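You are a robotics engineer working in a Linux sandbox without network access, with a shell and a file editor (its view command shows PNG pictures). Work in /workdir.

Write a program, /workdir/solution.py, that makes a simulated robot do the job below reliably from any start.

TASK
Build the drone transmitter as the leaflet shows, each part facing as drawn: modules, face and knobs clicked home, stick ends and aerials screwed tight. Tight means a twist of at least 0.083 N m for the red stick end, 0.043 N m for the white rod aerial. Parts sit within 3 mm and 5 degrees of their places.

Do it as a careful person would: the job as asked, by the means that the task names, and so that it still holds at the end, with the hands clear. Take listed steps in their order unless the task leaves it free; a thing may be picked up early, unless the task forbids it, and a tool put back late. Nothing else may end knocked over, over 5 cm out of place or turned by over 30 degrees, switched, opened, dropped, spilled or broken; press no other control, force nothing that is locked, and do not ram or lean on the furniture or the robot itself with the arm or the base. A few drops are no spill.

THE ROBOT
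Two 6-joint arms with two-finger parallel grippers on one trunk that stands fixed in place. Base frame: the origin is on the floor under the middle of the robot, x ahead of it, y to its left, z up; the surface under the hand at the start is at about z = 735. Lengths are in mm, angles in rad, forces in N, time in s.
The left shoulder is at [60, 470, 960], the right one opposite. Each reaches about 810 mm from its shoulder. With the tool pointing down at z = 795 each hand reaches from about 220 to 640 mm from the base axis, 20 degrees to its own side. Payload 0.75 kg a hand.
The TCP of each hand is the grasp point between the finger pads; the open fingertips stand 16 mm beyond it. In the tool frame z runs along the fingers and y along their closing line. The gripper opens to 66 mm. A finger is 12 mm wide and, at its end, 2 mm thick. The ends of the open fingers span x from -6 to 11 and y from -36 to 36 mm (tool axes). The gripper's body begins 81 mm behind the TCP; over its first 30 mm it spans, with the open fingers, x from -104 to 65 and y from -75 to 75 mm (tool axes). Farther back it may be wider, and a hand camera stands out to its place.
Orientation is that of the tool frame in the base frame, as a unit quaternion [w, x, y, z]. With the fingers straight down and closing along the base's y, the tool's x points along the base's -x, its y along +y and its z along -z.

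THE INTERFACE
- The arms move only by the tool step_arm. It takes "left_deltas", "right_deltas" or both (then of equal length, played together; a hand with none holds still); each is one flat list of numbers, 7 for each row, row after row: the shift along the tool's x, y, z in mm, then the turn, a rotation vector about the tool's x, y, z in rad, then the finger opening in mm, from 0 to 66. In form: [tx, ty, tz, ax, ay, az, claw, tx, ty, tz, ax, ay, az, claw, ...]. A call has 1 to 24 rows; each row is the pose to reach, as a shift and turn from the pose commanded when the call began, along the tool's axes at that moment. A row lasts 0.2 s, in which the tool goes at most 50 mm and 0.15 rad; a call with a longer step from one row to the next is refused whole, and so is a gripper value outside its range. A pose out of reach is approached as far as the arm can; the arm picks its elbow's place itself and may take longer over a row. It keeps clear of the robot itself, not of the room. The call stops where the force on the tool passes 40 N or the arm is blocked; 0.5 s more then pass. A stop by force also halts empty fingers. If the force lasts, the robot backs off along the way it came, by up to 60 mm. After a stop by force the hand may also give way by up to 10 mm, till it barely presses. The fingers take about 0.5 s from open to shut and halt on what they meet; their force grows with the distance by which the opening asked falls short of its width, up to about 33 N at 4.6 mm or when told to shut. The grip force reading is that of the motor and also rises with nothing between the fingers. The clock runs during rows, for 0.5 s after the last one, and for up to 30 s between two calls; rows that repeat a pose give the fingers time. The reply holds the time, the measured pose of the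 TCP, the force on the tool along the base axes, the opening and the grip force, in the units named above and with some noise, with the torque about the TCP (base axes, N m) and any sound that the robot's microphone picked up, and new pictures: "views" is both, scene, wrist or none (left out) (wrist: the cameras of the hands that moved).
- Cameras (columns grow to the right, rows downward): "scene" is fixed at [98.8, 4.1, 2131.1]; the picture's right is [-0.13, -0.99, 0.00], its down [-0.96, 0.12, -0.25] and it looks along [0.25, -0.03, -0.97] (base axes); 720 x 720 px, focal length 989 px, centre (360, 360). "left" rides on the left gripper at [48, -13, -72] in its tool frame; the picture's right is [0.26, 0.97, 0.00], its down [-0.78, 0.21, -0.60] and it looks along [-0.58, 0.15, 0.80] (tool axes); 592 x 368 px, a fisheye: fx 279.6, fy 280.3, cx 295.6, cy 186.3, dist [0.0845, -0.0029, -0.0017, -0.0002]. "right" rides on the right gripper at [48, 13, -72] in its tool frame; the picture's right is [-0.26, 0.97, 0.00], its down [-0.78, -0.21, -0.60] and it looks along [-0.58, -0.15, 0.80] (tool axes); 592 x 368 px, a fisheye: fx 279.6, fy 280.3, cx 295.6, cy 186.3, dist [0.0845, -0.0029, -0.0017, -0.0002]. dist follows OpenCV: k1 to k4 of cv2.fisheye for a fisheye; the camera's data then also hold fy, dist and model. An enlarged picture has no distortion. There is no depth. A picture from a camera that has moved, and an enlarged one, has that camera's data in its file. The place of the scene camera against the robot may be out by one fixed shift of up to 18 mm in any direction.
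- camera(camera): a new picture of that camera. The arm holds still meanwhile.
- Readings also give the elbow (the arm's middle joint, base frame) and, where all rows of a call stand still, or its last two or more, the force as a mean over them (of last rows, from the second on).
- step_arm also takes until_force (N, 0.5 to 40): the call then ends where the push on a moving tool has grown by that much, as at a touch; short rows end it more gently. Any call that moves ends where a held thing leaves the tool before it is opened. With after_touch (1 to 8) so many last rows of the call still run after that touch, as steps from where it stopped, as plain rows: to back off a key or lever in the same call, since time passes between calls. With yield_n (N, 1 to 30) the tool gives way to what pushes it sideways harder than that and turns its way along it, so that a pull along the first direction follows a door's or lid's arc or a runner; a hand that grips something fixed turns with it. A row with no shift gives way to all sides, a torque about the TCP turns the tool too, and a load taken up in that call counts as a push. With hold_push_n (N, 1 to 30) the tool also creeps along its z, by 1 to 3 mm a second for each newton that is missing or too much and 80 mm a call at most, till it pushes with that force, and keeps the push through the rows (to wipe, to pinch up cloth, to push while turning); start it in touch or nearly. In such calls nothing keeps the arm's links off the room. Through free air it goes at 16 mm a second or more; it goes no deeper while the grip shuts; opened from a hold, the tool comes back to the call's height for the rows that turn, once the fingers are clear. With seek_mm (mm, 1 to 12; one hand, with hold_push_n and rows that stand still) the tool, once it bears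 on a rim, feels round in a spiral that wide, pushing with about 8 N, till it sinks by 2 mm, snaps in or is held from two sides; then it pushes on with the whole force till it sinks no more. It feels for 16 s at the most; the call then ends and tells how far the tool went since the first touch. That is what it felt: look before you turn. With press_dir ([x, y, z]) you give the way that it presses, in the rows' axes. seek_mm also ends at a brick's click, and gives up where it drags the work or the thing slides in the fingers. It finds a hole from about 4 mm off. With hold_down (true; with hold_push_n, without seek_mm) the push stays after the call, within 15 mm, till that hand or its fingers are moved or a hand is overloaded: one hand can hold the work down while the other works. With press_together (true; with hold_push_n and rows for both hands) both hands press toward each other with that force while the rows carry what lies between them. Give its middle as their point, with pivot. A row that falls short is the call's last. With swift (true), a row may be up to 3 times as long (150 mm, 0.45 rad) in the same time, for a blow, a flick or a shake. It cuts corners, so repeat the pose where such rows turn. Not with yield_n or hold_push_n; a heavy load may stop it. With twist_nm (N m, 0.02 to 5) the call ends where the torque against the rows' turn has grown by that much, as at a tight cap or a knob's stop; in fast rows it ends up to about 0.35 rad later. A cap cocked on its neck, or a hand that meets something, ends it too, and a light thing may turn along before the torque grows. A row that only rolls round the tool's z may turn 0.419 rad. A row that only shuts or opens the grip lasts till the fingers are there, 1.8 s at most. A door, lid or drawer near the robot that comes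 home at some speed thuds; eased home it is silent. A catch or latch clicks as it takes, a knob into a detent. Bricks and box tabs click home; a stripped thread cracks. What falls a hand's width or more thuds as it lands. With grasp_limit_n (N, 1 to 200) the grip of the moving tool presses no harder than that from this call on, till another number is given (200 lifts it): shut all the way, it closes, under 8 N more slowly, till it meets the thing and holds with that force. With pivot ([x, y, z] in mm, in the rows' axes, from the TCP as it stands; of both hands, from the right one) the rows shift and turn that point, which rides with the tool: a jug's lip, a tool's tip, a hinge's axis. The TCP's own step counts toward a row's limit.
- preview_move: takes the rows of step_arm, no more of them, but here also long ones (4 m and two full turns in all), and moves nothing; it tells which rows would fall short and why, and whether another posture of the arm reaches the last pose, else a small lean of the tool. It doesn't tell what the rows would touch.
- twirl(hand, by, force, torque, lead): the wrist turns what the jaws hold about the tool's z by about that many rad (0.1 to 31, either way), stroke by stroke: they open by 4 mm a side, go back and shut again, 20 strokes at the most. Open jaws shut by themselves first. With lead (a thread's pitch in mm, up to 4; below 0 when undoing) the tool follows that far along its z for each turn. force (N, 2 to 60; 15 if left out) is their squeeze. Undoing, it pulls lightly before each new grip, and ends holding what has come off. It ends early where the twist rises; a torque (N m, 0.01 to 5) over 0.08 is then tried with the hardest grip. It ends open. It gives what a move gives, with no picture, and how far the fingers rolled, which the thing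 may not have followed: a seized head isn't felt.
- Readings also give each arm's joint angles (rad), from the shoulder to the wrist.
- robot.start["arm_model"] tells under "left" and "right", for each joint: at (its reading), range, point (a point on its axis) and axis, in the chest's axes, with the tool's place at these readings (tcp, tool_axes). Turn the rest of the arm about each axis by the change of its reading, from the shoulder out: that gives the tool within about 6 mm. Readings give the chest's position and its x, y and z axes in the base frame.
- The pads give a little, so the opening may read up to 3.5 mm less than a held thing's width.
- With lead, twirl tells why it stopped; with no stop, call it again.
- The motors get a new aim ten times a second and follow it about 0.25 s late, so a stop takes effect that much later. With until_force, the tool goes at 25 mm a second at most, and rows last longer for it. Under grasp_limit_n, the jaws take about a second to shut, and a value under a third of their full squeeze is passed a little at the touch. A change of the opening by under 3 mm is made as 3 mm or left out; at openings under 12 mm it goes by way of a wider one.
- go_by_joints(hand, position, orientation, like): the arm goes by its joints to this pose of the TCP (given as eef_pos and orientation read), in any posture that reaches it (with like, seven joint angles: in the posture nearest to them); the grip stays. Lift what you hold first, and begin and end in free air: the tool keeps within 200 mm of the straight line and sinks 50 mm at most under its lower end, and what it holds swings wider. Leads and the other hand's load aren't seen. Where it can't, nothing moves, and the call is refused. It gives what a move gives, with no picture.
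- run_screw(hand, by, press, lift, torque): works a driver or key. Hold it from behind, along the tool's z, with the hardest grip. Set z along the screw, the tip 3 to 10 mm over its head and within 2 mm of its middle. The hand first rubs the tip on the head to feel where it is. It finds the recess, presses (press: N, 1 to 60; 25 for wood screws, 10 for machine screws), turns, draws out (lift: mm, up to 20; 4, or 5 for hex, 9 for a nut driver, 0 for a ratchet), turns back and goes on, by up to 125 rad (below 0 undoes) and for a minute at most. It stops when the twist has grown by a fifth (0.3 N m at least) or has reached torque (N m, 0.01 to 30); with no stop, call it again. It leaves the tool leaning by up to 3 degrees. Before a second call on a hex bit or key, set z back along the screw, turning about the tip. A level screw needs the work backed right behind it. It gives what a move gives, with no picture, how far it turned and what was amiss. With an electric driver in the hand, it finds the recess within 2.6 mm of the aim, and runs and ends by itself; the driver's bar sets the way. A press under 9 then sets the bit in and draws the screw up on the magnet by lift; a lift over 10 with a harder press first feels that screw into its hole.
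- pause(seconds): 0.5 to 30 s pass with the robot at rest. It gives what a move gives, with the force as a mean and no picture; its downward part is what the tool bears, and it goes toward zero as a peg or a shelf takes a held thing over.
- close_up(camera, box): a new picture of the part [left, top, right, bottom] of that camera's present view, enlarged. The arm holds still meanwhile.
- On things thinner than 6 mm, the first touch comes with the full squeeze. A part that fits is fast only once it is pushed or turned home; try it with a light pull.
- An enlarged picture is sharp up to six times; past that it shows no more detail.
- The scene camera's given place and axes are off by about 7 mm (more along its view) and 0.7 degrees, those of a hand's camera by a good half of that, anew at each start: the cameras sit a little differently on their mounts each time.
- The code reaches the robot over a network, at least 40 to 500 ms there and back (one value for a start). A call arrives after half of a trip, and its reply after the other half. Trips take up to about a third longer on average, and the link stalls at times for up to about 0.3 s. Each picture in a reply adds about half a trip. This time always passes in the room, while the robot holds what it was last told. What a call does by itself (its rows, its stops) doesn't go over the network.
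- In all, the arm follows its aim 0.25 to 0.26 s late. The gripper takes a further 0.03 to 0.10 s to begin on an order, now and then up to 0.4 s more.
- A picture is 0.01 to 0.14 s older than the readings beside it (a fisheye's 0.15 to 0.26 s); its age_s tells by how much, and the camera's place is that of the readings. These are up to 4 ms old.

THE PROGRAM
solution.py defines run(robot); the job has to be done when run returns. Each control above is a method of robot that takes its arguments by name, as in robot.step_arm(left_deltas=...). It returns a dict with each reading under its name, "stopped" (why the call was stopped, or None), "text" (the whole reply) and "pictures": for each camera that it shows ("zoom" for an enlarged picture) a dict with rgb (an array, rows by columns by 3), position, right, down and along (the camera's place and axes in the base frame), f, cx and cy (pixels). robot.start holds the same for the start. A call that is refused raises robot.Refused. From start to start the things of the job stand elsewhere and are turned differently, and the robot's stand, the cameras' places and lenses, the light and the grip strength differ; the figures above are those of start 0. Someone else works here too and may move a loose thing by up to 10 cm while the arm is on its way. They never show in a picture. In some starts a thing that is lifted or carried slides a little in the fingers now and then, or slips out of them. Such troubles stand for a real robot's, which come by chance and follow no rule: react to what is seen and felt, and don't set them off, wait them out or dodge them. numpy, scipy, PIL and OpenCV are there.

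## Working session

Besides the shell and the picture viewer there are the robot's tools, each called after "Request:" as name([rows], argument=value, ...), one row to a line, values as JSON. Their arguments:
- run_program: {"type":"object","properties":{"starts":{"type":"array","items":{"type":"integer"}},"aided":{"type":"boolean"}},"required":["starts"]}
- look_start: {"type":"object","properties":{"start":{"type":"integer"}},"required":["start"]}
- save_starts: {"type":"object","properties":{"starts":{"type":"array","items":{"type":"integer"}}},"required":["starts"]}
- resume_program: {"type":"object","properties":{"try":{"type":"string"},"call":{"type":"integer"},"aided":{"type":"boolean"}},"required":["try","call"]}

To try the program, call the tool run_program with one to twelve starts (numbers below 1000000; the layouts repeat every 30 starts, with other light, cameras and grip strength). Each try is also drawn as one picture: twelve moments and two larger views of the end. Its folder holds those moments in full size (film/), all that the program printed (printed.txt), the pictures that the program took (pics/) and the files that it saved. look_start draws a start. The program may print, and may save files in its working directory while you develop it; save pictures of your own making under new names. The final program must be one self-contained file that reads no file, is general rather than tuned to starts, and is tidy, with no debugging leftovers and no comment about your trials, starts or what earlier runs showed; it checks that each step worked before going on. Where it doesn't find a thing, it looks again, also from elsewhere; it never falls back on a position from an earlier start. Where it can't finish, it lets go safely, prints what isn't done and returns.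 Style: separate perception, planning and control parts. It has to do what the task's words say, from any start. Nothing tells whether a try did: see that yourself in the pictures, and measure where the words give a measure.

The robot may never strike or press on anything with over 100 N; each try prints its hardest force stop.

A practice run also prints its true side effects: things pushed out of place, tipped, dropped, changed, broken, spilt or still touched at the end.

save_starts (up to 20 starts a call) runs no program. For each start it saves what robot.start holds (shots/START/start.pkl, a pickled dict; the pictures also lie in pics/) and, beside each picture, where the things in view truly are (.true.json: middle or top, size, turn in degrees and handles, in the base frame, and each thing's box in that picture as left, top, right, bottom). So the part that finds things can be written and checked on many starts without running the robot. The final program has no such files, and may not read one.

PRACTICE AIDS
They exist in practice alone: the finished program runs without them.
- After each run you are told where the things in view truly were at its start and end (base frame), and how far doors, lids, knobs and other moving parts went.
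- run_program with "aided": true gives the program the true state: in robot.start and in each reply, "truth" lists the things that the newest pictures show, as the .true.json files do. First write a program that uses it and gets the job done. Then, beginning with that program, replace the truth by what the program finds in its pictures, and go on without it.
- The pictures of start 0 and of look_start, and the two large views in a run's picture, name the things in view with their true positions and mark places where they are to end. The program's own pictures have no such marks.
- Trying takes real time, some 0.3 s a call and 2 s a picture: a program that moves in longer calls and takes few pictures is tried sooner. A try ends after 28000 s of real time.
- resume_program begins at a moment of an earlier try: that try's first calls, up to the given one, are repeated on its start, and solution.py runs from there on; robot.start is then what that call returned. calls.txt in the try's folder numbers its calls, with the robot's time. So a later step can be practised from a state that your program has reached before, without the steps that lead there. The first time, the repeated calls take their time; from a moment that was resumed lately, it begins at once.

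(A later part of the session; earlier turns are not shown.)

```bash
cd /workdir && cat src/62_grasps.py
```

```text
# =============================================================================
# Planning: how to take a part, and where to put it
# =============================================================================

RELEASE_ROOM = 7.0  # how much wider than a part the fingers open to let go of it


@dataclass
class Holds:
    """Ways to grip one thing: the tool in the thing's frame, widths, openings on the way there, and costs."""
    tools: np.ndarray
    widths: np.ndarray
    openings: np.ndarray
    costs: np.ndarray

    def __getitem__(self, index):
        return Holds(self.tools[index], self.widths[index], self.openings[index], self.costs[index])


@dataclass
class Move:
    """An arm is to take a thing with a hold and leave it at a pose."""
    cost: float
    arm: object
    thing: Thing
    hold: Holds
    goal: np.ndarray


def ways_to_take(arm, thing, things, most_lean=None, skews=(0.0,)):
    """The holds with which an arm can take a thing where it lies, the best first.

    With most_lean they are exact ones that lean no more; a skew turns the hand off the gripped faces.
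    """
    tools, widths, costs = thing.kind.holds
    placed = thing.T @ tools
    keep = (np.abs(placed[:, 2, 1]) < 0.13) & (lean_of(placed) < MOST_LEAN)
    if most_lean is not None:
        keep &= (lean_of(tools) < most_lean + 0.01) & (costs < ROUGH)
    index, skew, room = (x.ravel() for x in np.meshgrid(np.flatnonzero(keep), skews, (15, 8)))
    placed, widths = placed[index], widths[index]
    pinches = placed[:, :3, :3] @ PINCH + placed[:, :3, 3]
    placed[:, :3, :3] = about(2, skew) @ placed[:, :3, :3]
    placed[:, :3, 3] = pinches - placed[:, :3, :3] @ PINCH
    openings = np.minimum((widths + 12 * np.abs(np.sin(skew))) / np.cos(skew) + room, FULL_GAP)
    costs = costs[index] + 1.5 * (room < 10) + (lean_of(placed) / (35 * DEG)) ** 2 + 12 * np.abs(skew)

    costs += np.maximum(strain(arm, placed), strain(arm, backed(placed, 70)))
    if np.isfinite(costs).any():
        points = hand_at(placed, openings)
        own = Terrain([thing], points[:, HAND_SIDES != 0])
        lifts = np.maximum((own.under(0) + 1 - own.above).max(1), TABLE_Z + 1.5 - points[..., 2].min(1))
        costs[lifts > 3.5] = np.inf
        placed[:, 2, 3] += np.maximum(lifts, 0)
        costs += crowding(hand_at(placed, openings), things, thing)
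    return Holds(inverse(thing.T) @ placed, widths, openings, costs)[np.argsort(costs)[:np.isfinite(costs).sum()]]


def leaving_costs(arm, tools, widths, things):
    """The cost of letting go of a part at poses (n, 4, 4) of the tool."""
    costs = strain(arm, tools)
    rounded = np.c_[np.round(tools[:, :3].reshape(-1, 12), 1), widths] + 0.0
    reached = np.flatnonzero(np.isfinite(costs))
    _, first, same = np.unique(rounded[reached], axis=0, return_index=True, return_inverse=True)
    points = hand_at(tools[reached[first]], np.minimum(widths[reached[first]] + RELEASE_ROOM, FULL_GAP))
    costs[reached] += crowding(points, things)[same.ravel()]
    return costs


def plan_fitting(arm, thing, seat, scene):
    """The best move that takes a thing straight to a seat of the base, or None. Its goal is in the base's frame."""
    kind = thing.kind
    holds = ways_to_take(arm, thing, scene.things, 0 if kind.twist else 46 * DEG)
    if not thing.upright or len(holds.costs) == 0:
        return None
    placed = (scene.base.T @ seat @ kind.turns)[None] @ holds.tools[:, None]
    costs = leaving_costs(arm, placed.reshape(-1, 4, 4), np.repeat(holds.widths, len(kind.turns)), scene.besides(thing))
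    costs = costs.reshape(placed.shape[:2]) + (holds.costs + (lean_of(holds.tools) / (14 * DEG)) ** 2)[:, None]
    hold, turn = np.unravel_index(costs.argmin(), costs.shape)
    return Move(costs.min(), arm, thing, holds[hold], seat @ kind.turns[turn]) if np.isfinite(costs.min()) else None


def any_ways_to_take(arm, thing, things):
    holds = ways_to_take(arm, thing, things)
    if len(holds.costs) and holds.costs[0] < 4:
        return holds
    return ways_to_take(arm, thing, things, skews=np.arange(-30, 31, 15) * DEG)


def free_spots(scene, thing, things, shoulder):
    """Places with room for a thing, and what they cost the arm at a shoulder that has to take it from there."""
    spots, room = scene.cells[::4, ::4].reshape(-1, 2), scene.room(things)[::4, ::4].ravel() - thing.kind.radius
    distance = norm(spots - shoulder[:2])
    costs = np.minimum((np.maximum(distance - 520, 0) / 35) ** 2, 6 + distance / 200)
    costs += (np.maximum(330 - distance, 0) / 50) ** 2 + (22 / np.maximum(room, 1)) ** 2
    costs += norm(spots - thing.middle[:2]) / 400
    return spots[room > 12], costs[room > 12]


def clear_of_table(resting, tools, widths, least):
    """Which holds of a resting thing have level fingers and a hand that stays so high above the table."""
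    tools = resting @ tools
    clear = (np.abs(tools[:, 2, 1]) < 0.13) & (lean_of(tools) < MOST_LEAN)
    clear[clear] = hand_at(tools[clear], widths[clear])[..., 2].min(1) > TABLE_Z + least
    return clear


def best_holds_at(arm, goals, tools, openings, costs, things):
    """For each goal of a thing, which hold suits an arm best there, and its cost."""
    placed = goals[:, None] @ tools
    costs = costs + np.maximum(strain(arm, placed), strain(arm, backed(placed, 70)))
    rows, best = np.arange(len(goals)), costs.argmin(1)
    return best, costs[rows, best] + crowding(hand_at(placed[rows, best], openings[best]), things)


def righting_costs(arm, kind, resting, goals, things):
    """What it will cost an arm to stand a thing up that is left at each of these goals."""
    if resting[2, 2] > 0.5:
        return 0.0
    tools, widths, _ = kind.holds
    both = clear_of_table(resting, tools, widths, -2) & clear_of_table(kind.resting(EZ, np.eye(3)), tools, widths, 1)
    if not both.any():
        return 25.0
    return 9 + np.minimum(best_holds_at(arm, goals, tools[both], widths[both] + 15, 0, things)[1], 9)


def plan_ferry(arms, fitter, thing, scene, keep_free=()):
    """The best move that brings a thing nearer to standing upright within easy reach of the fitting arm."""
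    kind, moves = thing.kind, []
    others = scene.besides(thing)
    spots, spot_costs = free_spots(scene, thing, others + list(keep_free), fitter.chain.shoulder)
    for arm in arms:
        holds = any_ways_to_take(arm, thing, scene.things)
        beyond = np.maximum(norm(spots - arm.chain.shoulder[:2]) - 600, 0)
        chosen = np.argsort(spot_costs + (beyond / 60) ** 2)
        chosen = np.r_[chosen[:16], chosen[16:160:9]]
        for rest, _ in kind.rests:
            resting = kind.resting(np.zeros(3), rest)
            usable = holds[np.flatnonzero(clear_of_table(resting, holds.tools, holds.widths, 1))[:24]]
            if len(usable.costs) == 0 or len(chosen) == 0:
                continue
            goals = np.array([flat_pose(*spot, 0, k * np.pi / 6) @ resting for spot in spots[chosen] for k in range(12)])
            turning = 1 - ((goals[:, None] @ usable.tools)[..., :3, 0] * (thing.T @ usable.tools)[:, :3, 0]).sum(-1)
            best, costs = best_holds_at(arm, goals, usable.tools, usable.openings, usable.costs + 0.3 * turning, others)
            costs += np.repeat(spot_costs[chosen], 12) + righting_costs(fitter, kind, resting, goals, others)
            moves.append(Move(costs.min(), arm, thing, usable[best[costs.argmin()]], goals[costs.argmin()]))
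    return min((move for move in moves if np.isfinite(move.cost)), key=lambda move: move.cost, default=None)


def plan_step_nearer(arms, fitter, thing, scene, keep_free=()):
    """A ferrying of a thing or, if it cannot be taken, of a loose neighbour that is in the way; None if there is neither."""
    def can_be_taken(things):
        return any(len(any_ways_to_take(arm, thing, things).costs) for arm in arms)

    if can_be_taken(scene.things):
        return plan_ferry(arms, fitter, thing, scene, keep_free)
    loose = [other for other in scene.besides(thing) if other.kind in LEAFLET_ORDER]
    loose.sort(key=lambda other: norm(other.middle - thing.middle) - other.kind.radius)
    for count, other in enumerate(loose[:5], 1):
        if can_be_taken(scene.besides(*loose[:count])):
            return plan_ferry(arms, fitter, other, scene, [*keep_free, other, Thing(BASE, pose(thing.middle))])
    return None


def plan_room(arms, fitter, wanted, scene):
    """A ferrying that clears the surroundings of the base, from near and tall things on; None if they are clear."""
    base = scene.base
    zone = [Thing(BASE, shifted(base.T, 140 * heading(k * np.pi / 4))) for k in range(8)]
    near = [other for other in scene.besides(wanted) if other.kind in LEAFLET_ORDER and norm(other.middle - base.middle) < 220]
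    near.sort(key=lambda other: norm(other.middle - base.middle) - other.kind.mesh.high[2])
    return next(filter(None, (plan_ferry(arms, fitter, other, scene, zone) for other in near)), None)


def plan_put_down(arm, scene):
    """A pose on the table for the arm's load, near to where it was taken from."""
    kind, others = arm.load.kind, scene.besides(arm.load)
    up = max((rest[2] for rest, _ in kind.rests), key=lambda up: up @ arm.taken_from[2, :3])
    rotation = arm.taken_from[:3, :3] @ rot(turn_between(up, arm.taken_from[2, :3]))
    resting, before = kind.resting(np.zeros(3), rotation), Thing(kind, arm.taken_from)
    spots = free_spots(scene, before, others, arm.chain.shoulder)[0]
    spots = np.r_[spots, before.middle[None, :2]] if len(spots) == 0 or before.on_table else spots
    spots = spots[np.argsort(norm(spots - before.middle[:2]))[:120:3]]
    goals = np.array([flat_pose(*spot, 0, turn) @ resting for spot in spots for turn in (0, -0.5, 0.5)])
    costs = leaving_costs(arm, goals @ inverse(arm.grasp), np.full(len(goals), arm.held_gap), others)
    return goals[np.argmin(costs + np.arange(len(goals)) / 30)]


BASE_CORNERS = np.array([(-85, -70, 0), (85, -70, 0), (85, 70, 0), (51, 91, 0), (-51, 91, 0), (-85, 70, 0)])
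SEAT_POINTS = np.array([seat[:3, 3] for kind in LEAFLET_ORDER for seat in kind.seats])


def slide(start, goals, fraction):
    """Poses on the way along the table from a start to goals (..., 4, 4)."""
    turns = wrap(np.arctan2(goals[..., 1, 0], goals[..., 0, 0]) - yaw_of(start))
    between = goals.copy()
    between[..., :3, :3] = about(2, yaw_of(start) + fraction * turns)
    between[..., :3, 3] = start[:3, 3] + fraction * (goals[..., :3, 3] - start[:3, 3])
    return between


def gaps_to_base(sites, thing):
    """The distance of a thing from the base's outline at each of many sites."""
    kind = thing.kind
    points = apply(thing.T, kind.hull[::1 + len(kind.hull) // 24])[:, :2] if kind.radius > 35 else thing.middle[None, :2]
    local = (points - sites[:, None, :2, 3]) @ sites[:, :2, :2]
    body, lugs = (norm(np.maximum(np.abs(local - middle) - half, 0)).min(1)
                  for middle, half in (((0, 0), (63, 48)), ((0, 40), (29, 29))))
    return np.minimum(body, lugs) - 22 - (0 if kind.radius > 35 else kind.radius)


def site_costs(sites, scene, shoulder):
    """How badly the base stands at each site for the fitting arm."""
    seats, corners = (points @ sites[:, :3, :3].transpose(0, 2, 1) + sites[:, None, :3, 3]
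                      for points in (SEAT_POINTS, BASE_CORNERS))
    distances = norm(seats[..., :2] - shoulder[:2])
    costs = np.maximum(distances.max(1) - 525, 0) / 7 + np.maximum(distances.max(1) - 570, 0) / 2
    costs += np.maximum(290 - distances.min(1), 0) / 10 + np.maximum(sites[:, 1, 3] + 170, 0) / 40
    return costs + 50 * (on_map(scene.room([]), corners) < 10).any(1)


def plan_slide(arms, fitter, scene, fixed):
    """A slide of the base to a better site or None, and the things other than the fixed ones that have to make way."""
    base = scene.base
    others = scene.besides(base)
    sites = np.array([base.T] + [flat_pose(x, y, TABLE_Z, yaw_of(base.T) + k * 15 * DEG)
                                 for x in range(300, 560, 15) for y in range(-360, 30, 15) for k in range(-4, 5)])
    costs = site_costs(sites, scene, fitter.chain.shoulder)
    way = [slide(base.T, sites, fraction) for fraction in np.linspace(0.1, 1, 8)]
    blocks = []
    for thing in others:
        gaps = np.array([gaps_to_base(step, thing) for step in way])
        present = gaps_to_base(sites[:1], thing)[0]
        blocks.append((gaps.min(0) < min(10, present - 2)) | (gaps[-1] < min(16, present - 2)))
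        costs[blocks[-1]] += np.inf if thing in fixed else 1.2 + thing.kind.radius / 40
        costs += np.maximum(45 - gaps[-1], 0) / 12 * (thing.kind is AERIAL)
    costs[1:] += 2 + norm(sites[1:, :3, 3] - base.T[:3, 3]) / 150 + 0.7 * norm(sites[1:, :3, 0] - base.T[:3, 0])
    best, made_way = Move(costs[0], None, base, None, base.T), []
    for arm in arms:
        holds = ways_to_take(arm, base, [base])[:40]
        hopeful = np.flatnonzero(costs < best.cost)
        at_goal = 0.4 * (holds.costs + strain(arm, sites[hopeful, None] @ holds.tools)).min(1, initial=np.inf)
        order = np.argsort(costs[hopeful] + at_goal)[:60]
        for k, least in zip(hopeful[order], (costs[hopeful] + at_goal)[order]):
            if least >= best.cost:
                break
            blockers = [thing for thing, block in zip(others, blocks) if block[k]]
            tools = np.array([base.T] + [step[k] for step in way[1::2]])[:, None] @ holds.tools
            points = np.concatenate([hand_at(step, holds.openings) for step in tools], 1)
            totals = costs[k] + 0.4 * (holds.costs + strain(arm, tools).max(0))
            totals += crowding(points, scene.besides(base, *blockers))
            if totals.min() < best.cost:
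                best, made_way = Move(totals.min(), arm, base, holds[totals.argmin()], sites[k]), blockers
    return best if best.arm else None, made_way


def plan_site(arms, fitter, scene):
    """The next move toward a better site for the base: its slide, or a clearing of its way. None if it stands well."""
    fixed = scene.rack()
    while True:
        move, blockers = plan_slide(arms, fitter, scene, fixed)
        if not blockers:
            return move
        log('site', move.arm.side, move.goal[:2, 3], 'cost %.1f' % move.cost, [thing.kind.name for thing in blockers])  # DEV
        largest = max(blockers, key=lambda thing: thing.kind.radius)
        track = [Thing(BASE, slide(scene.base.T, move.goal, fraction)) for fraction in np.linspace(0, 1, 6)]
        move = plan_step_nearer(arms, fitter, largest, scene, track)
        if move:
            return move
        fixed.append(largest)


def clearance(thing, tool, opening):
    """How far above its gripping pose the tool has to stay for the fingertips to clear a thing, with some to spare."""
    tips = Terrain([thing], hand_at(tool[None], [opening])[0, HAND_POINTS[:, 2] > FINGERTIP - 1])
    return max((tips.under(12) - tips.above).max(), 0) + 6


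def squared(grasp, hold):
    """A thing's pose in the tool's frame once the shutting fingers have centred it and turned it to their faces."""
    closing = grasp[:3, :3] @ hold[:3, 1]
    R = rot(turn_between(closing, EY)) @ grasp[:3, :3]
    spot = apply(hold, PINCH)
    return pose(apply(grasp, spot) * (1, 0, 1) - R @ spot, R)


def in_fingers(tool, grasp, kind, slack):
    """The estimate for a held thing, which may have slid along the pads and turned between them."""
    T = tool @ grasp
    estimate = within(T, [slack, 0.3, slack], [0.012, 0.02 * slack, 0.012], tool)
    lever = carried(apply(tool, PINCH), T[:3, 3])
    spin = np.eye(6)
    spin[3:, 3:] -= np.outer(T[:3, 2], T[:3, 2]) * (not kind.period)
    return Estimate(T, spin @ lever @ estimate.cov @ lever.T @ spin + 1e-9 * np.eye(6))


def laid_flat(T, like):
    """A pose at the place and yaw of one and at the height and tilt of another."""
    turn = rotvec(T @ inverse(like))[2]
    return pose((*T[:2, 3], like[2, 3]), rot(EZ * turn) @ like[:3, :3])
```

```bash
cd /workdir && cat src/75_worker.py
```

```text
# =============================================================================
# Control: looking for things, taking them, leaving them, fitting them
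# =============================================================================

SPIN_LIMIT, LAST_STROKE = 2.7, 0.55
TWIST_MARGIN, FIRM_READINGS = 0.045, 3  # a part is tight once so many readings pass its twist by this much (N m)


class Setback(Exception):
    """A step did not go as planned; the job looks again and plans anew."""


class Worker(Arm):
    """An arm that handles the things of a scene."""

    def __init__(self, robot, side, scene):
        super().__init__(robot, side)
        self.scene = scene
        self.parked = False
        self.taken_from, self.held_gap = None, 0.0
        self.unturned = 0.0  # how far the part that was last started on a thread has yet to turn

    def look(self, points=None, margin=12):
        view = super().look(points, margin)
        view.mat_map = self.scene.mat
        return view

    def go(self, poses, pace=1.0):
        done = self.glide(poses, pace)
        self.check_load()
        if not done:
            raise Setback("the arm was stopped")

    def travel(self, goal):
        self.parked = False
        self.go(route(self, goal, self.scene.besides(self.load)))
        self.fix_aim()

    def straight(self, goal, pace=0.35):
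        step = difference(goal, self.tool)
        count = 1 + int(norm(step[:3]) / 12)
        self.go([nudged(self.tool, step * k / count) for k in range(1, count + 1)], pace)

    def park(self):
        if not self.parked:
            self.travel(pose(self.chain.shoulder + (300, 0, 60), TOOL_DOWN))
        self.parked = True

    @property
    def slipped(self):
        return self.load is not None and self.gap < self.held_gap - 2.5

    def check_load(self):
        if self.slipped:
            lost, self.load = self.load, None
            self.scene.forget(lost)
            raise Setback(f"the {lost.kind.name} slipped out")

    def scan(self, any_rest=False):
        """Brings the scene up to date with what can be seen from here."""
        scene, view = self.scene, self.look()
        if not view.located:
            return
        scene.note_mat(view)
        for thing in scene.things:
            if thing is not self.load and has_gone(view, thing):
                log('gone', thing.kind.name)  # DEV
                scene.forget(thing)
        tried = []
        while True:
            blobs = [blob for blob in find_blobs(view, scene.things) if scene.expected(blob.middle, any_rest)
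                     and all(norm(blob.middle - point) > 3 for point in tried)]
            blob = max(blobs, key=lambda blob: (blob.whole, blob.area), default=None)
            if blob is None or not blob.whole:
                scene.glimpses += blobs
                return
            tried.append(blob.middle)
            zoom = self.look(blob.corners, 8)
            if zoom.inside(zoom.project(blob.corners), -25).all():
                thing = identify(zoom, blob, scene.expected(blob.middle, any_rest), scene.around(blob.middle, 90), any_rest)
                log('blob', blob.middle, int(blob.area), thing and (thing.kind.name, thing.middle, yaw_of(thing.T) / DEG), level=1)  # DEV
                if thing:
                    scene.add(thing)

    def locate(self, thing, shift):
        self.measure(thing, self.look(apply(thing.T, thing.kind.hull), 8 + 4 * shift), shift)

    def measure(self, thing, view, shift):
        """Measures where a thing stands, if that is within some mm of where it should."""
        scene = self.scene
        T = (refind_base if thing.kind is scene.assembly else refind)(view, thing, scene.around(thing.middle, 60, thing), shift)
        thing.kind is scene.assembly or log('  locate', thing.kind.name, T is not None and difference(T, thing.T), level=1)  # DEV
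        if T is None:
            scene.forget(thing)
            raise Setback(f"the {thing.kind.name} is not where it was")
        thing.T = T

    def take(self, thing, hold):
        """Grips a thing where it lies; a hold that goes wrong is shunned from then on."""
        log('take', self.side, thing.kind.name, thing.middle, 'lean %.0f' % (lean_of(thing.T @ hold.tools) / DEG), 'cost %.1f' % hold.costs)  # DEV
        self.failures.append(thing.T @ hold.tools)
        self.reach_for(thing, hold)
        self.grip(0, grasp_limit_n=200)
        log('  gap %.1f of %.1f' % (self.gap, hold.widths), self.miss(thing.T @ hold.tools, PINCH), level=1)  # DEV
        if not -4.5 < self.gap - hold.widths < 2.5:
            self.grip(hold.openings)
            self.withdraw()
            raise Setback(f"the {thing.kind.name} was not gripped well")
        self.failures.pop()
        self.load, self.taken_from, self.held_gap = thing, thing.T, self.gap
        self.grasp = squared(inverse(self.tool) @ thing.T, hold.tools)

    def reach_for(self, thing, hold):
        """Brings the open fingers around a thing, measuring its place twice on the way."""
        planned = thing.T

        def tool(height=0.0):
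            return backed(thing.T @ hold.tools, height)

        self.opening = hold.openings
        self.travel(tool(CARRY_HEIGHT))
        self.look()
        self.locate(thing, 3.0)
        if norm(rotvec(thing.T @ inverse(planned))) > 0.25 or norm(thing.T[:3, 3] - planned[:3, 3]) > 15:
            raise Setback(f"the {thing.kind.name} lies otherwise")
        self.straight(tool(clearance(thing, tool(), hold.openings)))
        self.look()
        self.locate(thing, 1.5)
        if norm(rotvec(thing.T @ inverse(planned))) > 0.4:
            raise Setback(f"the {thing.kind.name} lies otherwise")
        self.settle(tool(clearance(thing, tool(), hold.openings)), across=1.0, upright=3, turn=2 * DEG, yaw=2 * DEG)
        self.straight(tool(1.0))
        self.settle(tool(), across=0.7, upright=1.0, turn=1.2 * DEG, yaw=1.5 * DEG)
        log('  at grip', self.miss(tool(), PINCH), level=1)  # DEV
        if norm(self.miss(tool(), PINCH)[:3]) > 4:
            self.withdraw()
            raise Setback(f"the fingers do not get around the {thing.kind.name}")
        if hold.widths in thing.kind.shallow:
            self.press(tool(), PINCH, 1.5)

    def lift(self):
        self.straight(shifted(self.tool, EZ * 12))
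        self.straight(shifted(self.tool, EZ * 25), 0.6)
        self.measure_load(self.look(apply(self.tool @ self.grasp, self.load.kind.hull), 20), 2.0)

    def measure_load(self, view, slack):
        """Measures how the load sits in the fingers."""
        kind = self.load.kind
        prior = in_fingers(self.tool, self.grasp, kind, slack)
        others = self.scene.around(self.load.middle, 60, self.load)
        found = wary_fit(view, kind.mesh, prior, others)
        grasp = inverse(self.tool) @ found.T
        log('  load support %.2f' % found.support, difference(grasp, self.grasp), level=1)  # DEV
        keep('load', view, kind, prior, found, others)  # DEV
        if found.support > 0.25:
            self.grasp, self.load.T = grasp, found.T

    def let_go(self):
        self.relax()
        self.load.T, self.load = self.tool @ self.grasp, None
        self.grip(self.held_gap + RELEASE_ROOM + 2)

    def withdraw(self):
        self.straight(backed(self.tool, 20))
        self.straight(backed(self.tool, CARRY_HEIGHT - 20), 0.8)

    def leave(self, goal):
        """Puts the load down at a pose on the table."""
        thing = self.load
        log('leave', thing.kind.name, goal[:3, 3], goal[2, 2])  # DEV
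        self.travel(shifted(goal, EZ * CARRY_HEIGHT) @ inverse(self.grasp))
        self.scan()
        if on_map(self.scene.room(self.scene.besides(thing)), apply(goal, thing.kind.hull)).min() == 0:
            raise Setback(f"there is no room for the {thing.kind.name}")
        self.straight(shifted(goal, EZ * 10) @ inverse(self.grasp), 0.6)
        self.look()
        self.measure_load(self.look(apply(self.load.T, thing.kind.hull), 20), 2.0)
        tool = goal @ inverse(self.grasp)
        self.settle(shifted(tool, EZ * 6), self.foot, across=2.0, turn=1.5 * DEG, yaw=4 * DEG)
        if self.press(tool, self.foot, 4) > 7.5:
            self.failures.append(tool)
            raise Setback(f"the {thing.kind.name} does not come down on the table")
        self.let_go()
        self.withdraw()
        thing.T = laid_flat(thing.T, goal)
        self.look()
        self.locate(thing, 2.0)

    def put_down(self):
        """Gets rid of the load, if there is one."""
        if self.load and self.load.kind is self.scene.assembly:
            self.let_go()
            self.withdraw()
        elif self.load:
            self.leave(plan_put_down(self, self.scene))

    def drag(self, site):
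        """Slides the gripped base over the table to a site."""
        scene, start = self.scene, self.scene.base.T
        log('drag', start[:3, 3], site[:3, 3])  # DEV
        count = 2 + int(norm(site[:3, 3] - start[:3, 3]) / 20)
        self.go([shifted(slide(start, site, k / count), EZ * 3) @ inverse(self.grasp) for k in range(count + 1)], 0.4)
        self.press(site @ inverse(self.grasp), PINCH, 3, np.inf)
        self.let_go()
        self.withdraw()
        scene.base.T = laid_flat(scene.base.T, site)
        self.look()
        self.locate(scene.base, 6.0)

    def align(self, seat, height):
        """Brings the load so high above a seat, watching both."""
        scene, kind = self.scene, self.load.kind
        yaw = max(0.6 / kind.radius, 0.4 * DEG) if kind.period else 4 * DEG
        for _ in range(6):
            self.settle(shifted(scene.base.T @ seat, EZ * height) @ inverse(self.grasp), self.foot, yaw=min(yaw, 1.5 * DEG))
            view = self.look(np.r_[apply(self.tool @ self.grasp, kind.hull), apply(scene.base.T @ seat, kind.hull)], 45)
            self.measure_load(view, 1.0)
            self.measure(scene.base, view, 1.2)
            miss = self.miss(shifted(scene.base.T @ seat, EZ * height) @ inverse(self.grasp), self.foot)
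            log('  align', miss, level=1)  # DEV
            if norm(miss[:2]) < 0.8 and abs(miss[2]) < 2 and norm(miss[3:5]) < 1.8 * DEG and abs(miss[5]) < 1.3 * yaw:
                break

    def insert(self, seat):
        """Sets the load into a seat of the base, presses it home or starts it on its thread, and lets go."""
        base, kind = self.scene.base, self.load.kind
        log('insert', kind.name, seat[:3, 3])  # DEV

        def tool(height):
            return shifted(base.T @ seat, EZ * height) @ inverse(self.grasp)

        def enters():
            height = self.press(tool(0), self.foot, 6, gate - 2.5, lambda: self.slipped)
            return self.slipped or height < max(3.6, 2.2 + kind.thread * THREAD_LEAD)

        self.travel(tool(kind.gates[-1] + 45))
        self.look()
        self.locate(base, 3.0)
        self.clicked = False
        for gate in kind.gates:
            self.straight(tool(gate + 5), 0.5)
            self.look()
            self.align(seat, gate + 3)
        for _ in range(3):
            if enters():
                break
            log('  WIGGLE')  # DEV
            self.wiggle()
            if enters():
                break
            log('  AGAIN')  # DEV
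            self.straight(tool(gate + 5))
            self.look()
            self.align(seat, gate + 3)
        else:
            self.failures.append(self.taken_from @ inverse(self.grasp))
            raise Setback(f"the {kind.name} does not go in")
        if kind.clicks and not (self.clicked or self.slipped):
            self.press(tool(0), self.foot, 22, np.inf, lambda: self.clicked)
        self.unturned = kind.thread
        if kind.thread and not self.slipped:
            self.stroke(kind)
        self.let_go()
        self.withdraw()

    def secure(self, thing, seat):
        """Makes sure that a part which was set into a seat sits there and, if it is to, has clicked home."""
        kind = thing.kind
        for _ in range(3):
            if not self.sits(thing, seat):
                self.hover(seat, kind.mesh.high[2] + 60, FULL_GAP)
                if not self.sits(thing, seat):
                    raise Setback(f"the {kind.name} does not sit in its place")
            if self.clicked or not kind.clicks:
                break
            self.push_home(kind, seat)
        self.scene.join_to_base(thing, seat)

    def sits(self, thing, seat):
        """Measures where a part is that should be in a seat, or at the top of its thread; True if it is there."""
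        base, kind = self.scene.base, thing.kind
        seat = shifted(seat, EZ * self.unturned * THREAD_LEAD)
        thing.T = base.T @ seat
        self.look()
        view = self.look(apply(thing.T, kind.hull), 50)
        self.measure(base, view, 1.5)
        prior = within(base.T @ seat, [1, 1, 2.5], [0.02, 0.02, 0.02 * bool(kind.period)])
        found = wary_fit(view, kind.mesh, prior, [base.mesh])
        thing.T, miss = found.T, difference(found.T, prior.T)
        keep('inspect', view, kind, prior, found, [base.mesh])  # DEV
        log('inspect', kind.name, 'support 0 %.2f' % found.support, miss, 'clicked', self.clicked)  # DEV
        astray = norm(miss[:2]) > 2.5 or miss[2] > 5 or norm(miss[3:]) > 4.5 * DEG
        return self.clicked or (found.support > 0.25 and (kind.thread > 0 or not astray))

    def hover(self, spot, height, opening):
        """Brings the upright hand over a spot (a pose in the base's frame); returns the tool's pose with its tips there."""
        base = self.scene.base
        upright = np.array([flat_pose(0, 0, FINGERTIP, yaw) @ pose(rotation=TOOL_DOWN) for yaw in np.arange(24) * 15 * DEG])
        tools = base.T @ spot @ upright
        costs = strain(self, tools) + crowding(hand_at(tools, np.full(24, opening)), self.scene.besides(base))
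        tool = spot @ upright[costs.argmin()]
        self.opening = opening
        self.travel(backed(base.T @ tool, height))
        self.look()
        self.locate(base, 3.0)
        return tool

    def push_home(self, kind, seat):
        """Presses a part with the fingertips until it clicks."""
        base, tips = self.scene.base, np.array([3.2, 0, FINGERTIP])
        log('push home', kind.name)  # DEV
        tool = self.hover(seat @ pose((*kind.grips[0][0][:2], kind.mesh.high[2])), 45, 8) @ pose(-tips * EX)
        self.straight(backed(base.T @ tool, 8))
        self.look()
        self.locate(base, 1.5)
        self.settle(backed(base.T @ tool, 6), across=1.0, turn=1.5 * DEG, yaw=10 * DEG)
        self.press(base.T @ tool, tips, 28, 4, lambda: self.clicked)
        self.relax()
        self.withdraw()

    def stroke(self, kind):
        """Turns the gripped part down its thread: as far as the wrist goes, but only in small steps near the end.

        Returns how many of these steps met more than the twist that the part needs.
        """
        spin, firm = self.q[5], 0
        if self.unturned > LAST_STROKE:
            self.roll(min(spin + self.unturned - 0.15, SPIN_LIMIT), 5)
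        else:
            for angle in np.linspace(0, LAST_STROKE, 7)[1:]:
                self.roll(spin + angle, 5)
                firm += self.twist > kind.twist + TWIST_MARGIN
                log('  twist %.2f' % self.twist, level=1)  # DEV
                if firm == FIRM_READINGS:
                    break
        self.unturned -= self.q[5] - spin
        return firm

    def tighten(self, kind, seat):
        """Screws a part down that is on its thread, with a new grip for each stroke; True once it withstands its twist."""
        base, ((_, _, height), _, width, _) = self.scene.base, kind.grips[0]
        spot = seat @ pose(EZ * (height + PINCH[2] - FINGERTIP))

        def tool():
            upright = base.T @ spot @ pose(EZ * (FINGERTIP + max(self.unturned, 0) * THREAD_LEAD), TOOL_DOWN)
            spun = upright @ flat_pose(0, 0, 0, self.q[5] - self.calibration.joints(upright)[5])
            return spun @ pose(-PINCH * EX * (self.unturned <= LAST_STROKE))  # the last strokes need the pads' middle

        self.hover(spot, kind.mesh.high[2] - height + 30, width + 14)
        self.straight(backed(tool(), 3))
        firm = 0
        for _ in range(20):
            self.roll(-SPIN_LIMIT if self.unturned > LAST_STROKE else min(self.q[5], SPIN_LIMIT - 1))
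            self.look()
            self.locate(base, 2.0)
            self.settle(tool(), PINCH * EZ, across=0.7, upright=1.2, turn=1.2 * DEG, yaw=np.inf)
            self.grip(0, grasp_limit_n=kind.squeeze)
            gripped = self.gap > width - 3
            if gripped:
                firm += self.stroke(kind)
            log('  stroke left %.2f firm %d' % (self.unturned, firm), 'gap', self.gap, self.miss(tool(), PINCH * EZ)[:3])  # DEV
            self.relax()
            self.grip(width + 9)
            if firm >= FIRM_READINGS or not gripped:
                break
        self.withdraw()
        return firm >= FIRM_READINGS
```

```bash
cd /workdir && cat src/60_plan.py src/70_arm.py; cat dev/fuzz.py
```

```text
# =============================================================================
# Planning: room for the hand, postures, ways
# =============================================================================

TOOL_DOWN = np.diag([-1.0, 1.0, -1.0])
LONGEST_SPAN = 599.0
JOINT_MARGIN = np.array([0.1, 0.035, 0.1, 0.1, 0.1, 0.15])
MOST_LEAN = 55 * DEG
CARRY_HEIGHT = 66.0
STAND_X, STAND_HEIGHT = 165.0, 125.0  # how far ahead and how high above the table the robot's stand reaches
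FINGER_ROOM = ((7, 2.5, 0.2), (4, 2.5, 0.8), (2, 2, 3.0), (0.4, 0.4, np.inf))
BODY_ROOM = ((36, 16, 0.3), (28, 11, 1.5), (21, 6, np.inf))


def hand_points():
    """Points all over the shut hand and its track as it comes in, and the side to which each moves as it opens."""
    body = join(box(30, 75, -170, -81, "finger"), box(14, 25, -150, -62, "finger").at(52),
                box(52, 30, -111, -83, "finger").at(-52), box(61, 30, -230, -111, "finger").at(-61),
                box(40, 45, -230, -170, "finger")).surface(30)
    fine, coarse = FINGERS[1].surface(4), FINGERS[1].surface(12)
    track = [(x, 0, z) for x in (-1, 3, 8) for z in range(-40, 16, 10)]
    finger = np.r_[fine[fine[:, 2] > 4], coarse[coarse[:, 2] <= 4], track]
    return np.r_[finger, finger * (1, -1, 1), body], np.repeat([1, -1, 0], [len(finger), len(finger), len(body)])


HAND_POINTS, HAND_SIDES = hand_points()


def hand_at(tools, openings):
    """The hand's points for poses (n, 4, 4) of the tool and openings of the fingers."""
    points = HAND_POINTS + np.multiply.outer(np.outer(openings, HAND_SIDES) / 2, EY)
    return points @ tools[:, :3, :3].transpose(0, 2, 1) + tools[:, None, :3, 3]


class Terrain:
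    """The height of some things and of the robot's stand around a cloud of points."""

    def __init__(self, things, points, cell=1.0):
        flat = points[..., :2].reshape(-1, 2)
        low, high = flat.min(0) - 40, flat.max(0) + 40
        self.cell = max((high - low).max() / 400, cell)
        self.cells = tuple(np.moveaxis(((points[..., :2] - low) / self.cell).astype(int), -1, 0))
        self.above = points[..., 2] - TABLE_Z
        self.heights = np.zeros(((high - low) / self.cell).astype(int) + 1, np.float32)
        self.heights[:max(int((STAND_X - low[0]) / self.cell), 0)] = STAND_HEIGHT
        meshes = [thing.mesh for thing in things if (np.abs(2 * thing.middle[:2] - low - high) < high - low + 230).all()]
        quads = np.concatenate([mesh.quads[mesh.normals[:, 2] > 0.01] for mesh in meshes] + [np.zeros((0, 4, 3))])
        tops = quads[..., 2].max(1) - TABLE_Z
        corners = np.round(8 * ((quads[..., :2] - low) / self.cell - 0.5))[..., ::-1].astype(np.int32)
        for k in np.argsort(tops):
            cv2.fillConvexPoly(self.heights, np.ascontiguousarray(corners[k]), float(tops[k]), shift=3)

    def under(self, margin):
        """The greatest height within a margin beside each point."""
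        size = 2 * round(margin / self.cell) + 1
        return cv2.dilate(self.heights, cv2.getStructuringElement(cv2.MORPH_ELLIPSE, (size, size)))[self.cells]

    def cost(self, steps):
        """For each row of points, the sum of the costs of the steps (margin beside, margin above, cost) that it breaks."""
        total = 0.0
        for beside, above, cost in steps:
            heights = self.under(beside)
            total = total + np.where(((heights > 0) & (self.above < heights + above)).any(-1), cost, 0)
        return total


def crowding(points, things, gripped=None):
    """A cost for each row of hand's points: inf where it hits something, 0 with ample room."""
    if len(points) == 0:
        return np.zeros(0)
    body = np.resize(HAND_SIDES == 0, points.shape[1])
    return (Terrain([thing for thing in things if thing is not gripped], points[:, ~body]).cost(FINGER_ROOM)
            + Terrain(things, points[:, body], 4.0).cost(BODY_ROOM))


def lean_of(tools):
    return np.arccos(np.clip(-tools[..., 2, 2], -1, 1))


def strain(arm, tools):
    """How awkward the arm's posture is at true poses (..., 4, 4) of its tool; inf out of reach."""
    q = arm.calibration.true_joints(tools)
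    chain = arm.chain
    span = np.sqrt(chain.upper ** 2 + chain.fore ** 2 + 2 * chain.upper * chain.fore * np.cos(q[..., 2] - chain.crook))
    allowed = ((q > chain.low + JOINT_MARGIN) & (q < chain.high - JOINT_MARGIN)).all(-1) & (span < LONGEST_SPAN) & (span > 200)
    allowed &= (np.abs(q[..., 3]) < 1.5) & (q[..., 4] > 0.25)
    cost = (np.maximum(span - 540, 0) / 35) ** 2 + (np.maximum(280 - span, 0) / 60) ** 2
    cost += (np.maximum(0.75 - q[..., 4], 0) / 0.25) ** 2
    cost += (np.maximum(q[..., 1] - chain.high[1] + 0.15, 0) / 0.08) ** 2
    for failed in arm.failures:
        alike = (tools[..., :3, :3] * failed[:3, :3]).sum((-1, -2)) > 1 + 2 * np.cos(25 * DEG)
        cost += 2.5 * (alike & (norm(tools[..., :3, 3] - failed[:3, 3]) < 25))
    return np.where(allowed, cost + 0.3 * q[..., 3] ** 2 + (q[..., 5] / 2.8) ** 4, np.inf)


def viewpoint(arm, target, distance, facing=None):
    """A pose of the tool from which its camera sees a point from above, clear of the fingers, or None.

    facing is the level direction from the camera's side of the hand to the fingers, if it matters.
    """
    outward = np.arctan2(*(target - arm.chain.shoulder)[1::-1])
    yaws = outward + np.arange(-150, 151, 30) * DEG if facing is None else facing + np.arange(-20, 21, 20) * DEG
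    sight = unit([-0.26, -0.07 * np.sign(arm.mount[1, 3]), 0.96])
    tools, costs = [], []
    for yaw, lean in itertools.product(yaws, np.arange(-10, 51, 5) * DEG):
        R = rot(heading(outward - np.pi / 2) * lean) @ rot(EZ * yaw) @ TOOL_DOWN
        tools.append(pose(target - R @ (distance * sight + arm.mount[:3, 3]), R))
        costs.append((np.arccos(-(R @ sight)[2]) / (25 * DEG)) ** 2 + 0.3 * norm(rotvec(R @ arm.tool[:3, :3].T)))
    costs = costs + strain(arm, np.array(tools))
    return tools[np.argmin(costs)] if np.isfinite(costs.min()) else None


def backed(tool, height):
    """The tool drawn back along its fingers until it is so much higher."""
    moved = tool.copy()
    moved[..., :3, 3] += tool[..., :3, 2] * height / tool[..., 2:3, 2]
    return moved


def route(arm, goal, things):
    """Poses from the tool to a goal: straight up, across above everything on the way, straight down."""
    first, last = arm.calibration.true_joints(np.array([arm.tool, goal]))
    count = 2 + int(max(norm(goal[:3, 3] - arm.tool[:3, 3]) / 30, np.abs(last - first).max() / 0.2))
    tools = np.array([arm.calibration.true_tool(q) for q in np.linspace(first, last, count)])
    points = hand_at(tools, np.full(count, max(arm.gap, arm.opening)))
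    if arm.load:
        points = np.concatenate([points, [apply(T @ arm.grasp, arm.load.kind.skin) for T in tools]], 1)
    floor = np.maximum(Terrain(things, points, 5.0).under(28) + 16, CARRY_HEIGHT)
    lifts = np.maximum((TABLE_Z + floor - points[..., 2]).max(1), 0)
    lifts = np.max([np.roll(np.pad(lifts, 2), k)[2:-2] for k in range(-2, 3)], 0)
    return [shifted(T, EZ * lift) for T, lift in zip(tools, lifts)] + [goal]


# =============================================================================
# Control: one arm with its gripper and camera
# =============================================================================

ROW_SHIFT, ROW_TURN, MOST_ROWS = 45.0, 0.135, 24
REST_ROWS = 2  # the arm trails its aim, and a picture is older than its readings
# A joint's aim less its reading: in the middle of its friction, and how much more it takes to slide it.
# The second rows are for each unit of the hand's lever about the shoulder.
DROOP = 1e-3 * np.array([[0.5, -2.4, -4.4, 0, 0, 0], [0, -14.5, -1, 0, 0, 0]])
FRICTION = 1e-3 * np.array([[3, 12.2, 6.5, 3.5, 3.5, 2.5], [0, 5.6, 0, 0, 0, 0]])
GIVE = 1e-3 / np.array([110, 200, 250, 30, 55, 20])  # rad of lead for each N mm of torque
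POSE_WEIGHTS = np.array([1, 1, 1, 45, 45, 45])  # mm that count as much as a mm or a rad of error
WIDE_BOX = [86, 0, 506, 368]


class Arm:
    """Moves the tool to true poses in spite of soft joints that stick."""

    def __init__(self, robot, side):
        start = robot.start
        self.robot, self.side = robot, side
        self.chain = Chain(start["arm_model"][side], np.array(start["chest position"]))
        self.lens = start["pictures"][side]
        self.calibration = Calibration(self.chain, self.joints_read(start))
        self.clicked = False  # whether something has been heard to snap home
        self.read(start)
        self.mount = self.stated_mount = inverse(self.chain.forward(self.q)) @ View(self.lens).read
        self.load, self.grasp = None, None  # the thing in the fingers, and its pose in the tool's frame
        self.bias = np.zeros(6)  # what the joints have lately needed beyond their usual lead
        self.aim = self.aim_for(self.q)  # the joints as commanded
        self.opening = FULL_GAP
        self.failures = []  # poses of the tool at which something went wrong
        self.mat_colour = View(self.lens).mat_colour

    @property
    def q(self):
        return self.calibration.q

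    @property
    def tool(self):
        return self.calibration.tool(self.q)

    @property
    def foot(self):
        """The middle of the load's underside, in the tool's frame."""
        return self.grasp[:3, 3]

    def joints_read(self, reply):
        w, x, y, z = reply[self.side + "_orientation"]
        return self.chain.refine(np.array(reply[self.side + "_joint angles"])[MOVING_JOINTS] * self.chain.signs,
                                 pose(reply[self.side + "_eef_pos"], Rotation.from_quat([x, y, z, w]).as_matrix()))

    def read(self, reply):
        self.reply = reply
        self.gap = reply[self.side + "_finger_gap"]
        self.force = np.array(reply[self.side + "_contact_force"])
        self.calibration.track(self.joints_read(reply))
        return self.listen(reply)

    def listen(self, reply):
        self.clicked |= any(line.startswith("heard") and ("snap" in line or "click" in line)
                            for line in reply["text"].splitlines())
        return reply

    def aim_for(self, q, step=0.0):
        """The aim at which the joints end a step at q; those with no step are left in the middle of their friction."""
        lever = (1, self.chain.load(q)[1])
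        return q + lever @ DROOP + np.sign(step) * (np.abs(step) > 0.0012) * (lever @ FRICTION) + self.bias

    def fix_aim(self):
        """Commands the present aim as an absolute pose, so that it is known exactly again. For free air only."""
        T, like = self.chain.forward(self.aim), np.zeros(7)
        like[MOVING_JOINTS] = self.aim * self.chain.signs
        with suppress(self.robot.Refused):
            orientation = np.roll(Rotation.from_matrix(T[:3, :3]).as_quat(), 1).tolist()
            self.read(self.robot.go_by_joints(
                hand=self.side, position=T[:3, 3].tolist(), orientation=orientation, like=like.tolist()))

    def send(self, poses, **options):
        """One call with rows through these poses, which are given as the readings give them; False if it fell short."""
        back = inverse(self.chain.forward(self.aim))
        rows = [[*(back @ T)[:3, 3], *rotvec(back @ T), self.opening] for T in poses]
        reply = self.read(self.robot.step_arm(**{self.side + "_deltas": np.ravel(rows).tolist()}, **options))
        done = not reply["stopped"] and not any("out of reach" in name for name in reply)
        self.aim = self.chain.joints(poses[-1]) if done else self.aim_for(self.q)
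        return done

    def follow(self, aims, pace=1.0, **options):
        """Runs through joint aims in rows that are short enough; False if it was stopped."""
        poses, last = [], self.aim
        for aim in aims:
            step = difference(self.chain.forward(aim), self.chain.forward(last))
            turn = max(norm(step[3:]), np.abs(aim - last).max())
            count = int(1.1 * max(norm(step[:3]) / ROW_SHIFT, turn / ROW_TURN) / pace) + 1
            poses += [self.chain.forward(last + (aim - last) * k / count) for k in range(1, count + 1)]
            last = aim
        poses += poses[-1:] * REST_ROWS
        return all(self.send(poses[first:first + MOST_ROWS], **options) for first in range(0, len(poses), MOST_ROWS))

    def step_joints(self, step):
        """Moves the joints by a small step, and learns from how far they get."""
        before = self.q
        done = self.follow([self.aim_for(before + step, step)])
        moved = self.q - before
        needed = np.where(np.abs(moved) > 0.002, self.aim - self.aim_for(self.q, moved), 0.004 * np.sign(step))
        self.bias = np.clip(self.bias + 0.35 * needed, -0.008, 0.008)
        return done

    def glide(self, poses, pace=1.0):
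        """Moves through true poses of the tool; each joint's aim leads it by its friction."""
        goals = [self.q] + [self.calibration.joints(T) for T in poses]
        self.bias = self.bias / 2
        return self.follow([self.aim_for(goal, goal - last) for last, goal in zip(goals, goals[1:])], pace)

    def miss(self, T, point):
        """The nudge that a point of the tool lacks to its place under the pose T."""
        return difference(T @ pose(point), self.tool @ pose(point))

    def jacobian_at(self, point):
        return carried(self.tool[:3, 3], apply(self.tool, point)) @ self.calibration.jacobian()

    def settle(self, T, point=(0, 0, FINGERTIP), across=0.6, upright=1.5, turn=0.9 * DEG, yaw=0.9 * DEG):
        """Small steps until a point of the tool is in place; the light wrist takes the last of them."""
        weights = POSE_WEIGHTS * (1, 1, 0.3, 1, 1, 1)
        for slack in 1 + np.maximum(np.arange(14) - 5, 0) / 6:
            miss = self.miss(T, point)
            if (np.r_[norm(miss[:2]), np.abs(miss[2:])] < slack * np.array([across, upright, turn, turn, yaw])).all():
                break
            J = self.jacobian_at(point)
            step = np.linalg.solve(J.T * weights ** 2 @ J + np.diag([1e3] * 3 + [1] * 3), J.T * weights ** 2 @ miss)
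            heavy = J[:, :3] * step[:3]
            sideways = np.abs(step[0]) * norm(J[:2, 0]) > 0.5 * slack * turn * self.chain.hand
            in_plane = abs(miss[2]) > 0.8 * slack * upright or abs(step[1:3].sum() + step[4]) + abs(
                norm(heavy[:2, 1:].sum(1)) / self.chain.hand) > 0.7 * slack * turn
            step[:3] *= np.array([sideways, in_plane, in_plane]) & (np.abs(step[:3]) > 0.0012)
            light = J[:, 3:] * weights[:, None]
            step[3:] = np.linalg.solve(light.T @ light + np.eye(3), light.T @ (weights * (miss - J[:, :3] @ step[:3])))
            step[3:] *= np.abs(step[3:]) > np.array([0.55 * across / self.chain.hand] * 2 + [0.5 * yaw])
            before = self.q  # DEV
            if not self.step_joints(step):
                break
            log('    settle', miss, 'step', 1000 * step[None], 'got', 1000 * (self.q - before)[None], level=3)  # DEV

    def press(self, goal, point, most, guided=0.0, enough=lambda: False):
        """Lowers a point of the tool toward its place, pushing with up to so many N where it is held up.

        Waist and elbow rest, and the push is shared out among the joints so that it acts straight down.
        Less than guided mm above its place, it lets the work steer it. Returns how far above its place it stays.
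        """
        force, stalls, waits, height = 0.0, 0, 0, -self.miss(goal, point)[2]
        for _ in range(30):
            wanted = self.miss(goal, point) * (height > guided)
            waits = waits + 1 if norm(wanted[:2]) > 0.8 and force < 5 and waits < 2 else 0
            wanted[2], joints = (0, [3, 4, 5]) if waits else (-2, [1, 3, 4, 5])
            J, step = self.jacobian_at(point), np.zeros(6)
            step[joints] = np.linalg.lstsq(J[:, joints] * POSE_WEIGHTS[:, None], wanted * POSE_WEIGHTS, rcond=None)[0]
            start = self.aim_for(self.q, step) - force * GIVE * J[2]
            stopped = not self.follow([start, start + step])
            sunk, height = height + self.miss(goal, point)[2], -self.miss(goal, point)[2]
            log('  press f %.0f' % force, 'height %.1f' % height, 'miss', self.miss(goal, point), 'F', self.force, 'gap', self.gap, 'wait', waits, level=1)  # DEV
            if not waits:
                stalls = stalls + 1 if force >= most and sunk < 0.3 else 0
                force = np.clip(force + (2 - sunk) * (0.9 if force < 3 else 2.5), -1, most)
            if stopped or enough() or height < -4 or stalls > (height > 1):
                break
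        return height

    def wiggle(self):
        """Circles and twists the tool a little while it keeps up its push."""
        angles = np.linspace(0, 4 * np.pi, 17)
        ways = np.c_[np.zeros((17, 3)), np.sin(angles), np.cos(angles), np.sin(1.5 * angles)]
        self.follow(self.aim + 0.022 * np.sin(angles / 4)[:, None] * ways)

    def roll(self, spin, push=0.0):
        """Rolls the tool till its last joint reads spin, pushing with so many N; a load's foot keeps its place."""
        start = self.aim_for(self.q) - push * GIVE * self.calibration.jacobian()[2]
        aims = np.linspace(start, np.r_[start[:5], spin], int(abs(spin - start[5]) / (0.3 if push else 0.4)) + 2)
        if self.load is None:
            return self.send([self.chain.forward(aim) for aim in aims])
        feet = np.array([apply(self.chain.forward(aim), self.foot)[:2] for aim in aims])
        aims[:, 3:5] += np.linalg.solve(self.jacobian_at(self.foot)[:2, 3:5], (feet[0] - feet).T).T
        return self.follow(aims)

    @property
    def twist(self):
        """The torque that holds against a roll of the tool."""
        return -np.array(self.reply[self.side + "_torque"]) @ self.tool[:3, 2]

    def relax(self, **options):
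        self.follow([self.aim_for(self.q)], **options)

    def grip(self, opening, **options):
        self.opening = float(np.clip(opening, 0, FULL_GAP))
        self.relax(**options)

    def box_around(self, points, margin):
        """The box in the camera's own wide-angle picture that holds these points."""
        local = apply(inverse(self.tool @ self.mount), points)
        angle = np.arctan2(norm(local[:, :2]), local[:, 2])
        radius = angle * np.polyval([*self.lens["dist"][::-1], 1], angle ** 2) * self.lens["f"]
        pixels = unit(local[:, :2]) * radius[:, None] + (self.lens["cx"], self.lens["cy"])
        size = np.array(self.lens["rgb"].shape[1::-1])
        low, high = np.clip(pixels.min(0) - margin, 0, size), np.clip(pixels.max(0) + margin, 0, size)
        middle, half = np.clip((low + high) / 2, 30, size - 30), max((high - low).max() / 2, 32)
        return np.r_[np.maximum(middle - half, 0), np.minimum(middle + half, size)].astype(int).tolist()

    def look(self, points=None, margin=12):
        """A wide view, which also improves the calibration, or an enlarged one of some points."""
        box = WIDE_BOX if points is None else self.box_around(points, margin)
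        view = View(self.listen(self.robot.close_up(camera=self.side, box=box))["pictures"]["zoom"], self.mat_colour)
        self.calibration.track(self.chain.refine(self.q, view.read @ inverse(self.stated_mount)))
        view.hand = fingers_mesh(self.gap).moved(inverse(self.mount))
        view.T, cov = self.calibration.camera(self.mount)
        view.located = False
        if points is None:
            found = locate_on_grid(view, cov)
            if found:
                self.calibration.learn(self.mount, *found)
                view.T, view.located, self.mat_colour = self.tool @ self.mount, True, view.mat_colour
        if self.load:
            self.load.T = self.tool @ self.grasp
        return view

    def find_mount(self):
        """Sets the camera's true place on the gripper by the outline of the fingers; True if it is sure."""
        view = View(self.robot.close_up(camera=self.side, box=WIDE_BOX)["pictures"]["zoom"])
        view.T = self.stated_mount
        fingers, best = fingers_mesh(self.gap), Estimate(np.eye(4), None)
        for shift in (0, -5, 5, 0):
            start = pose(best.T[:3, 3] + EZ * shift)
            found = fit(view, fingers, within(start, 3.5, 0.005), least_contrast=0.6)
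            best = max(best, found, key=lambda estimate: estimate.support)
        self.mount = inverse(best.T) @ self.stated_mount
        return best.support > 0.7
exec(open('/workdir/dev/lib.py').read())
from scipy.spatial.distance import cdist
import collections,traceback
LAY=[full_truth(s) for s in range(20)]; POOL=collections.defaultdict(list)
for L in LAY:
    L+=[t for t in L if t.kind is KNOB]
    b=[t for t in L if t.kind is BASE][0].middle
    for t in L: POOL[t.kind].append(t.middle[:2]-b[:2]*(.5,.7))
def layout(seed):
    r=np.random.default_rng(seed); L=LAY[seed%20]
    while True:
        out=[]; pts=[]; b=[t for t in L if t.kind is BASE][0].middle
        for t in sorted(L,key=lambda t:-t.kind.radius):
            if t.kind is AERIAL: continue
            for k in range(60):
                big=t.kind in (BASE,FACE,HOLDER)
                c=t.middle[:2]+r.normal(0,22,2) if big else POOL[t.kind][r.integers(len(POOL[t.kind]))]+b[:2]*(.5,.7)+r.normal(0,25,2)
                yaw=r.normal(0,.25) if t.kind is HOLDER else r.uniform(-np.pi,np.pi)
                n=Thing(t.kind,t.kind.resting(np.r_[c,0],rot(EZ*yaw)@t.T[:3,:3])); p=apply(n.T,n.kind.skin)[:,:2]
                if 245<c[0]<695 and p[:,0].min()>232 and abs(c[1])<545 and min(norm(c-(60,470)),norm(c-(60,-470)))<(700 if big else 735 if t.kind is STICK else 712) and all(cdist(p,q).min()>17 for q in pts): break
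            else: break
            out.append(n); pts.append(p)
        else:
            H=[t for t in out if t.kind is HOLDER][0]
            return out+[Thing(AERIAL,H.T@s) for s in HOLDER_SEATS]
def simulate(seed):
    job=Job(FakeRobot(seed%20)); sc=job.scene; sc.things=layout(seed); ev=[]; n=[0]
    cy=sc.base.middle[1]-50 if sc.base.middle[1]>0 else sc.base.middle[1]/2
    sc.mat=(sc.cells[...,0]>210)&(abs(sc.cells[...,1]-cy)<630)&(sc.cells[...,0]<800)
    job.survey=lambda:None; job.use=lambda w:w
    def carry(m):
        n[0]+=1; m.thing.T=m.goal; job.ferried.add(m.thing)
        if m.thing is sc.base: ev.append('B%s%.0f'%(m.arm.side[0],m.cost))
        elif (m.cost>10 and m.thing.kind is not CAP) or m.thing.kind is AERIAL: ev.append('%s/%s%.0f'%(m.thing.kind.name[:7],m.arm.side[0],m.cost))
    job.carry_out=carry; F=job.fitter
    F.take=F.lift=F.insert=lambda *a:None; F.secure=sc.join_to_base; F.tighten=lambda *a:True
    def pf(*a,_f=_pf):
        m=_f(*a); last[0]=m; return m
    last=[0]; globals()['plan_fitting']=pf
    def take(t,h):
        if last[0].cost>5: ev.append('fit %s %.0f'%(t.kind.name[:7],last[0].cost))
    F.take=take
    try: job.build(); ok='ok'
    except Stuck as e: ok='STUCK %s (%s)'%(e,STEPS[job.done][0].name)
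    except Exception: ok='EXC '+traceback.format_exc()[-200:].replace('\n',' ')
    return job,'%d %s moves %d maxd %d %s'%(seed,ok,n[0],norm(apply(sc.base.T,SEAT_POINTS)[:,:2]-F.chain.shoulder[:2]).max(),' '.join(ev))
_pf=plan_fitting
if __name__=='__main__' and sys.argv[1:]:
    for seed in range(int(sys.argv[1]),int(sys.argv[2])) if sys.argv[1]!='-' else map(int,sys.argv[2:]): t0=time.time(); print(simulate(seed)[1],'%.0fs'%(time.time()-t0),flush=True)
```

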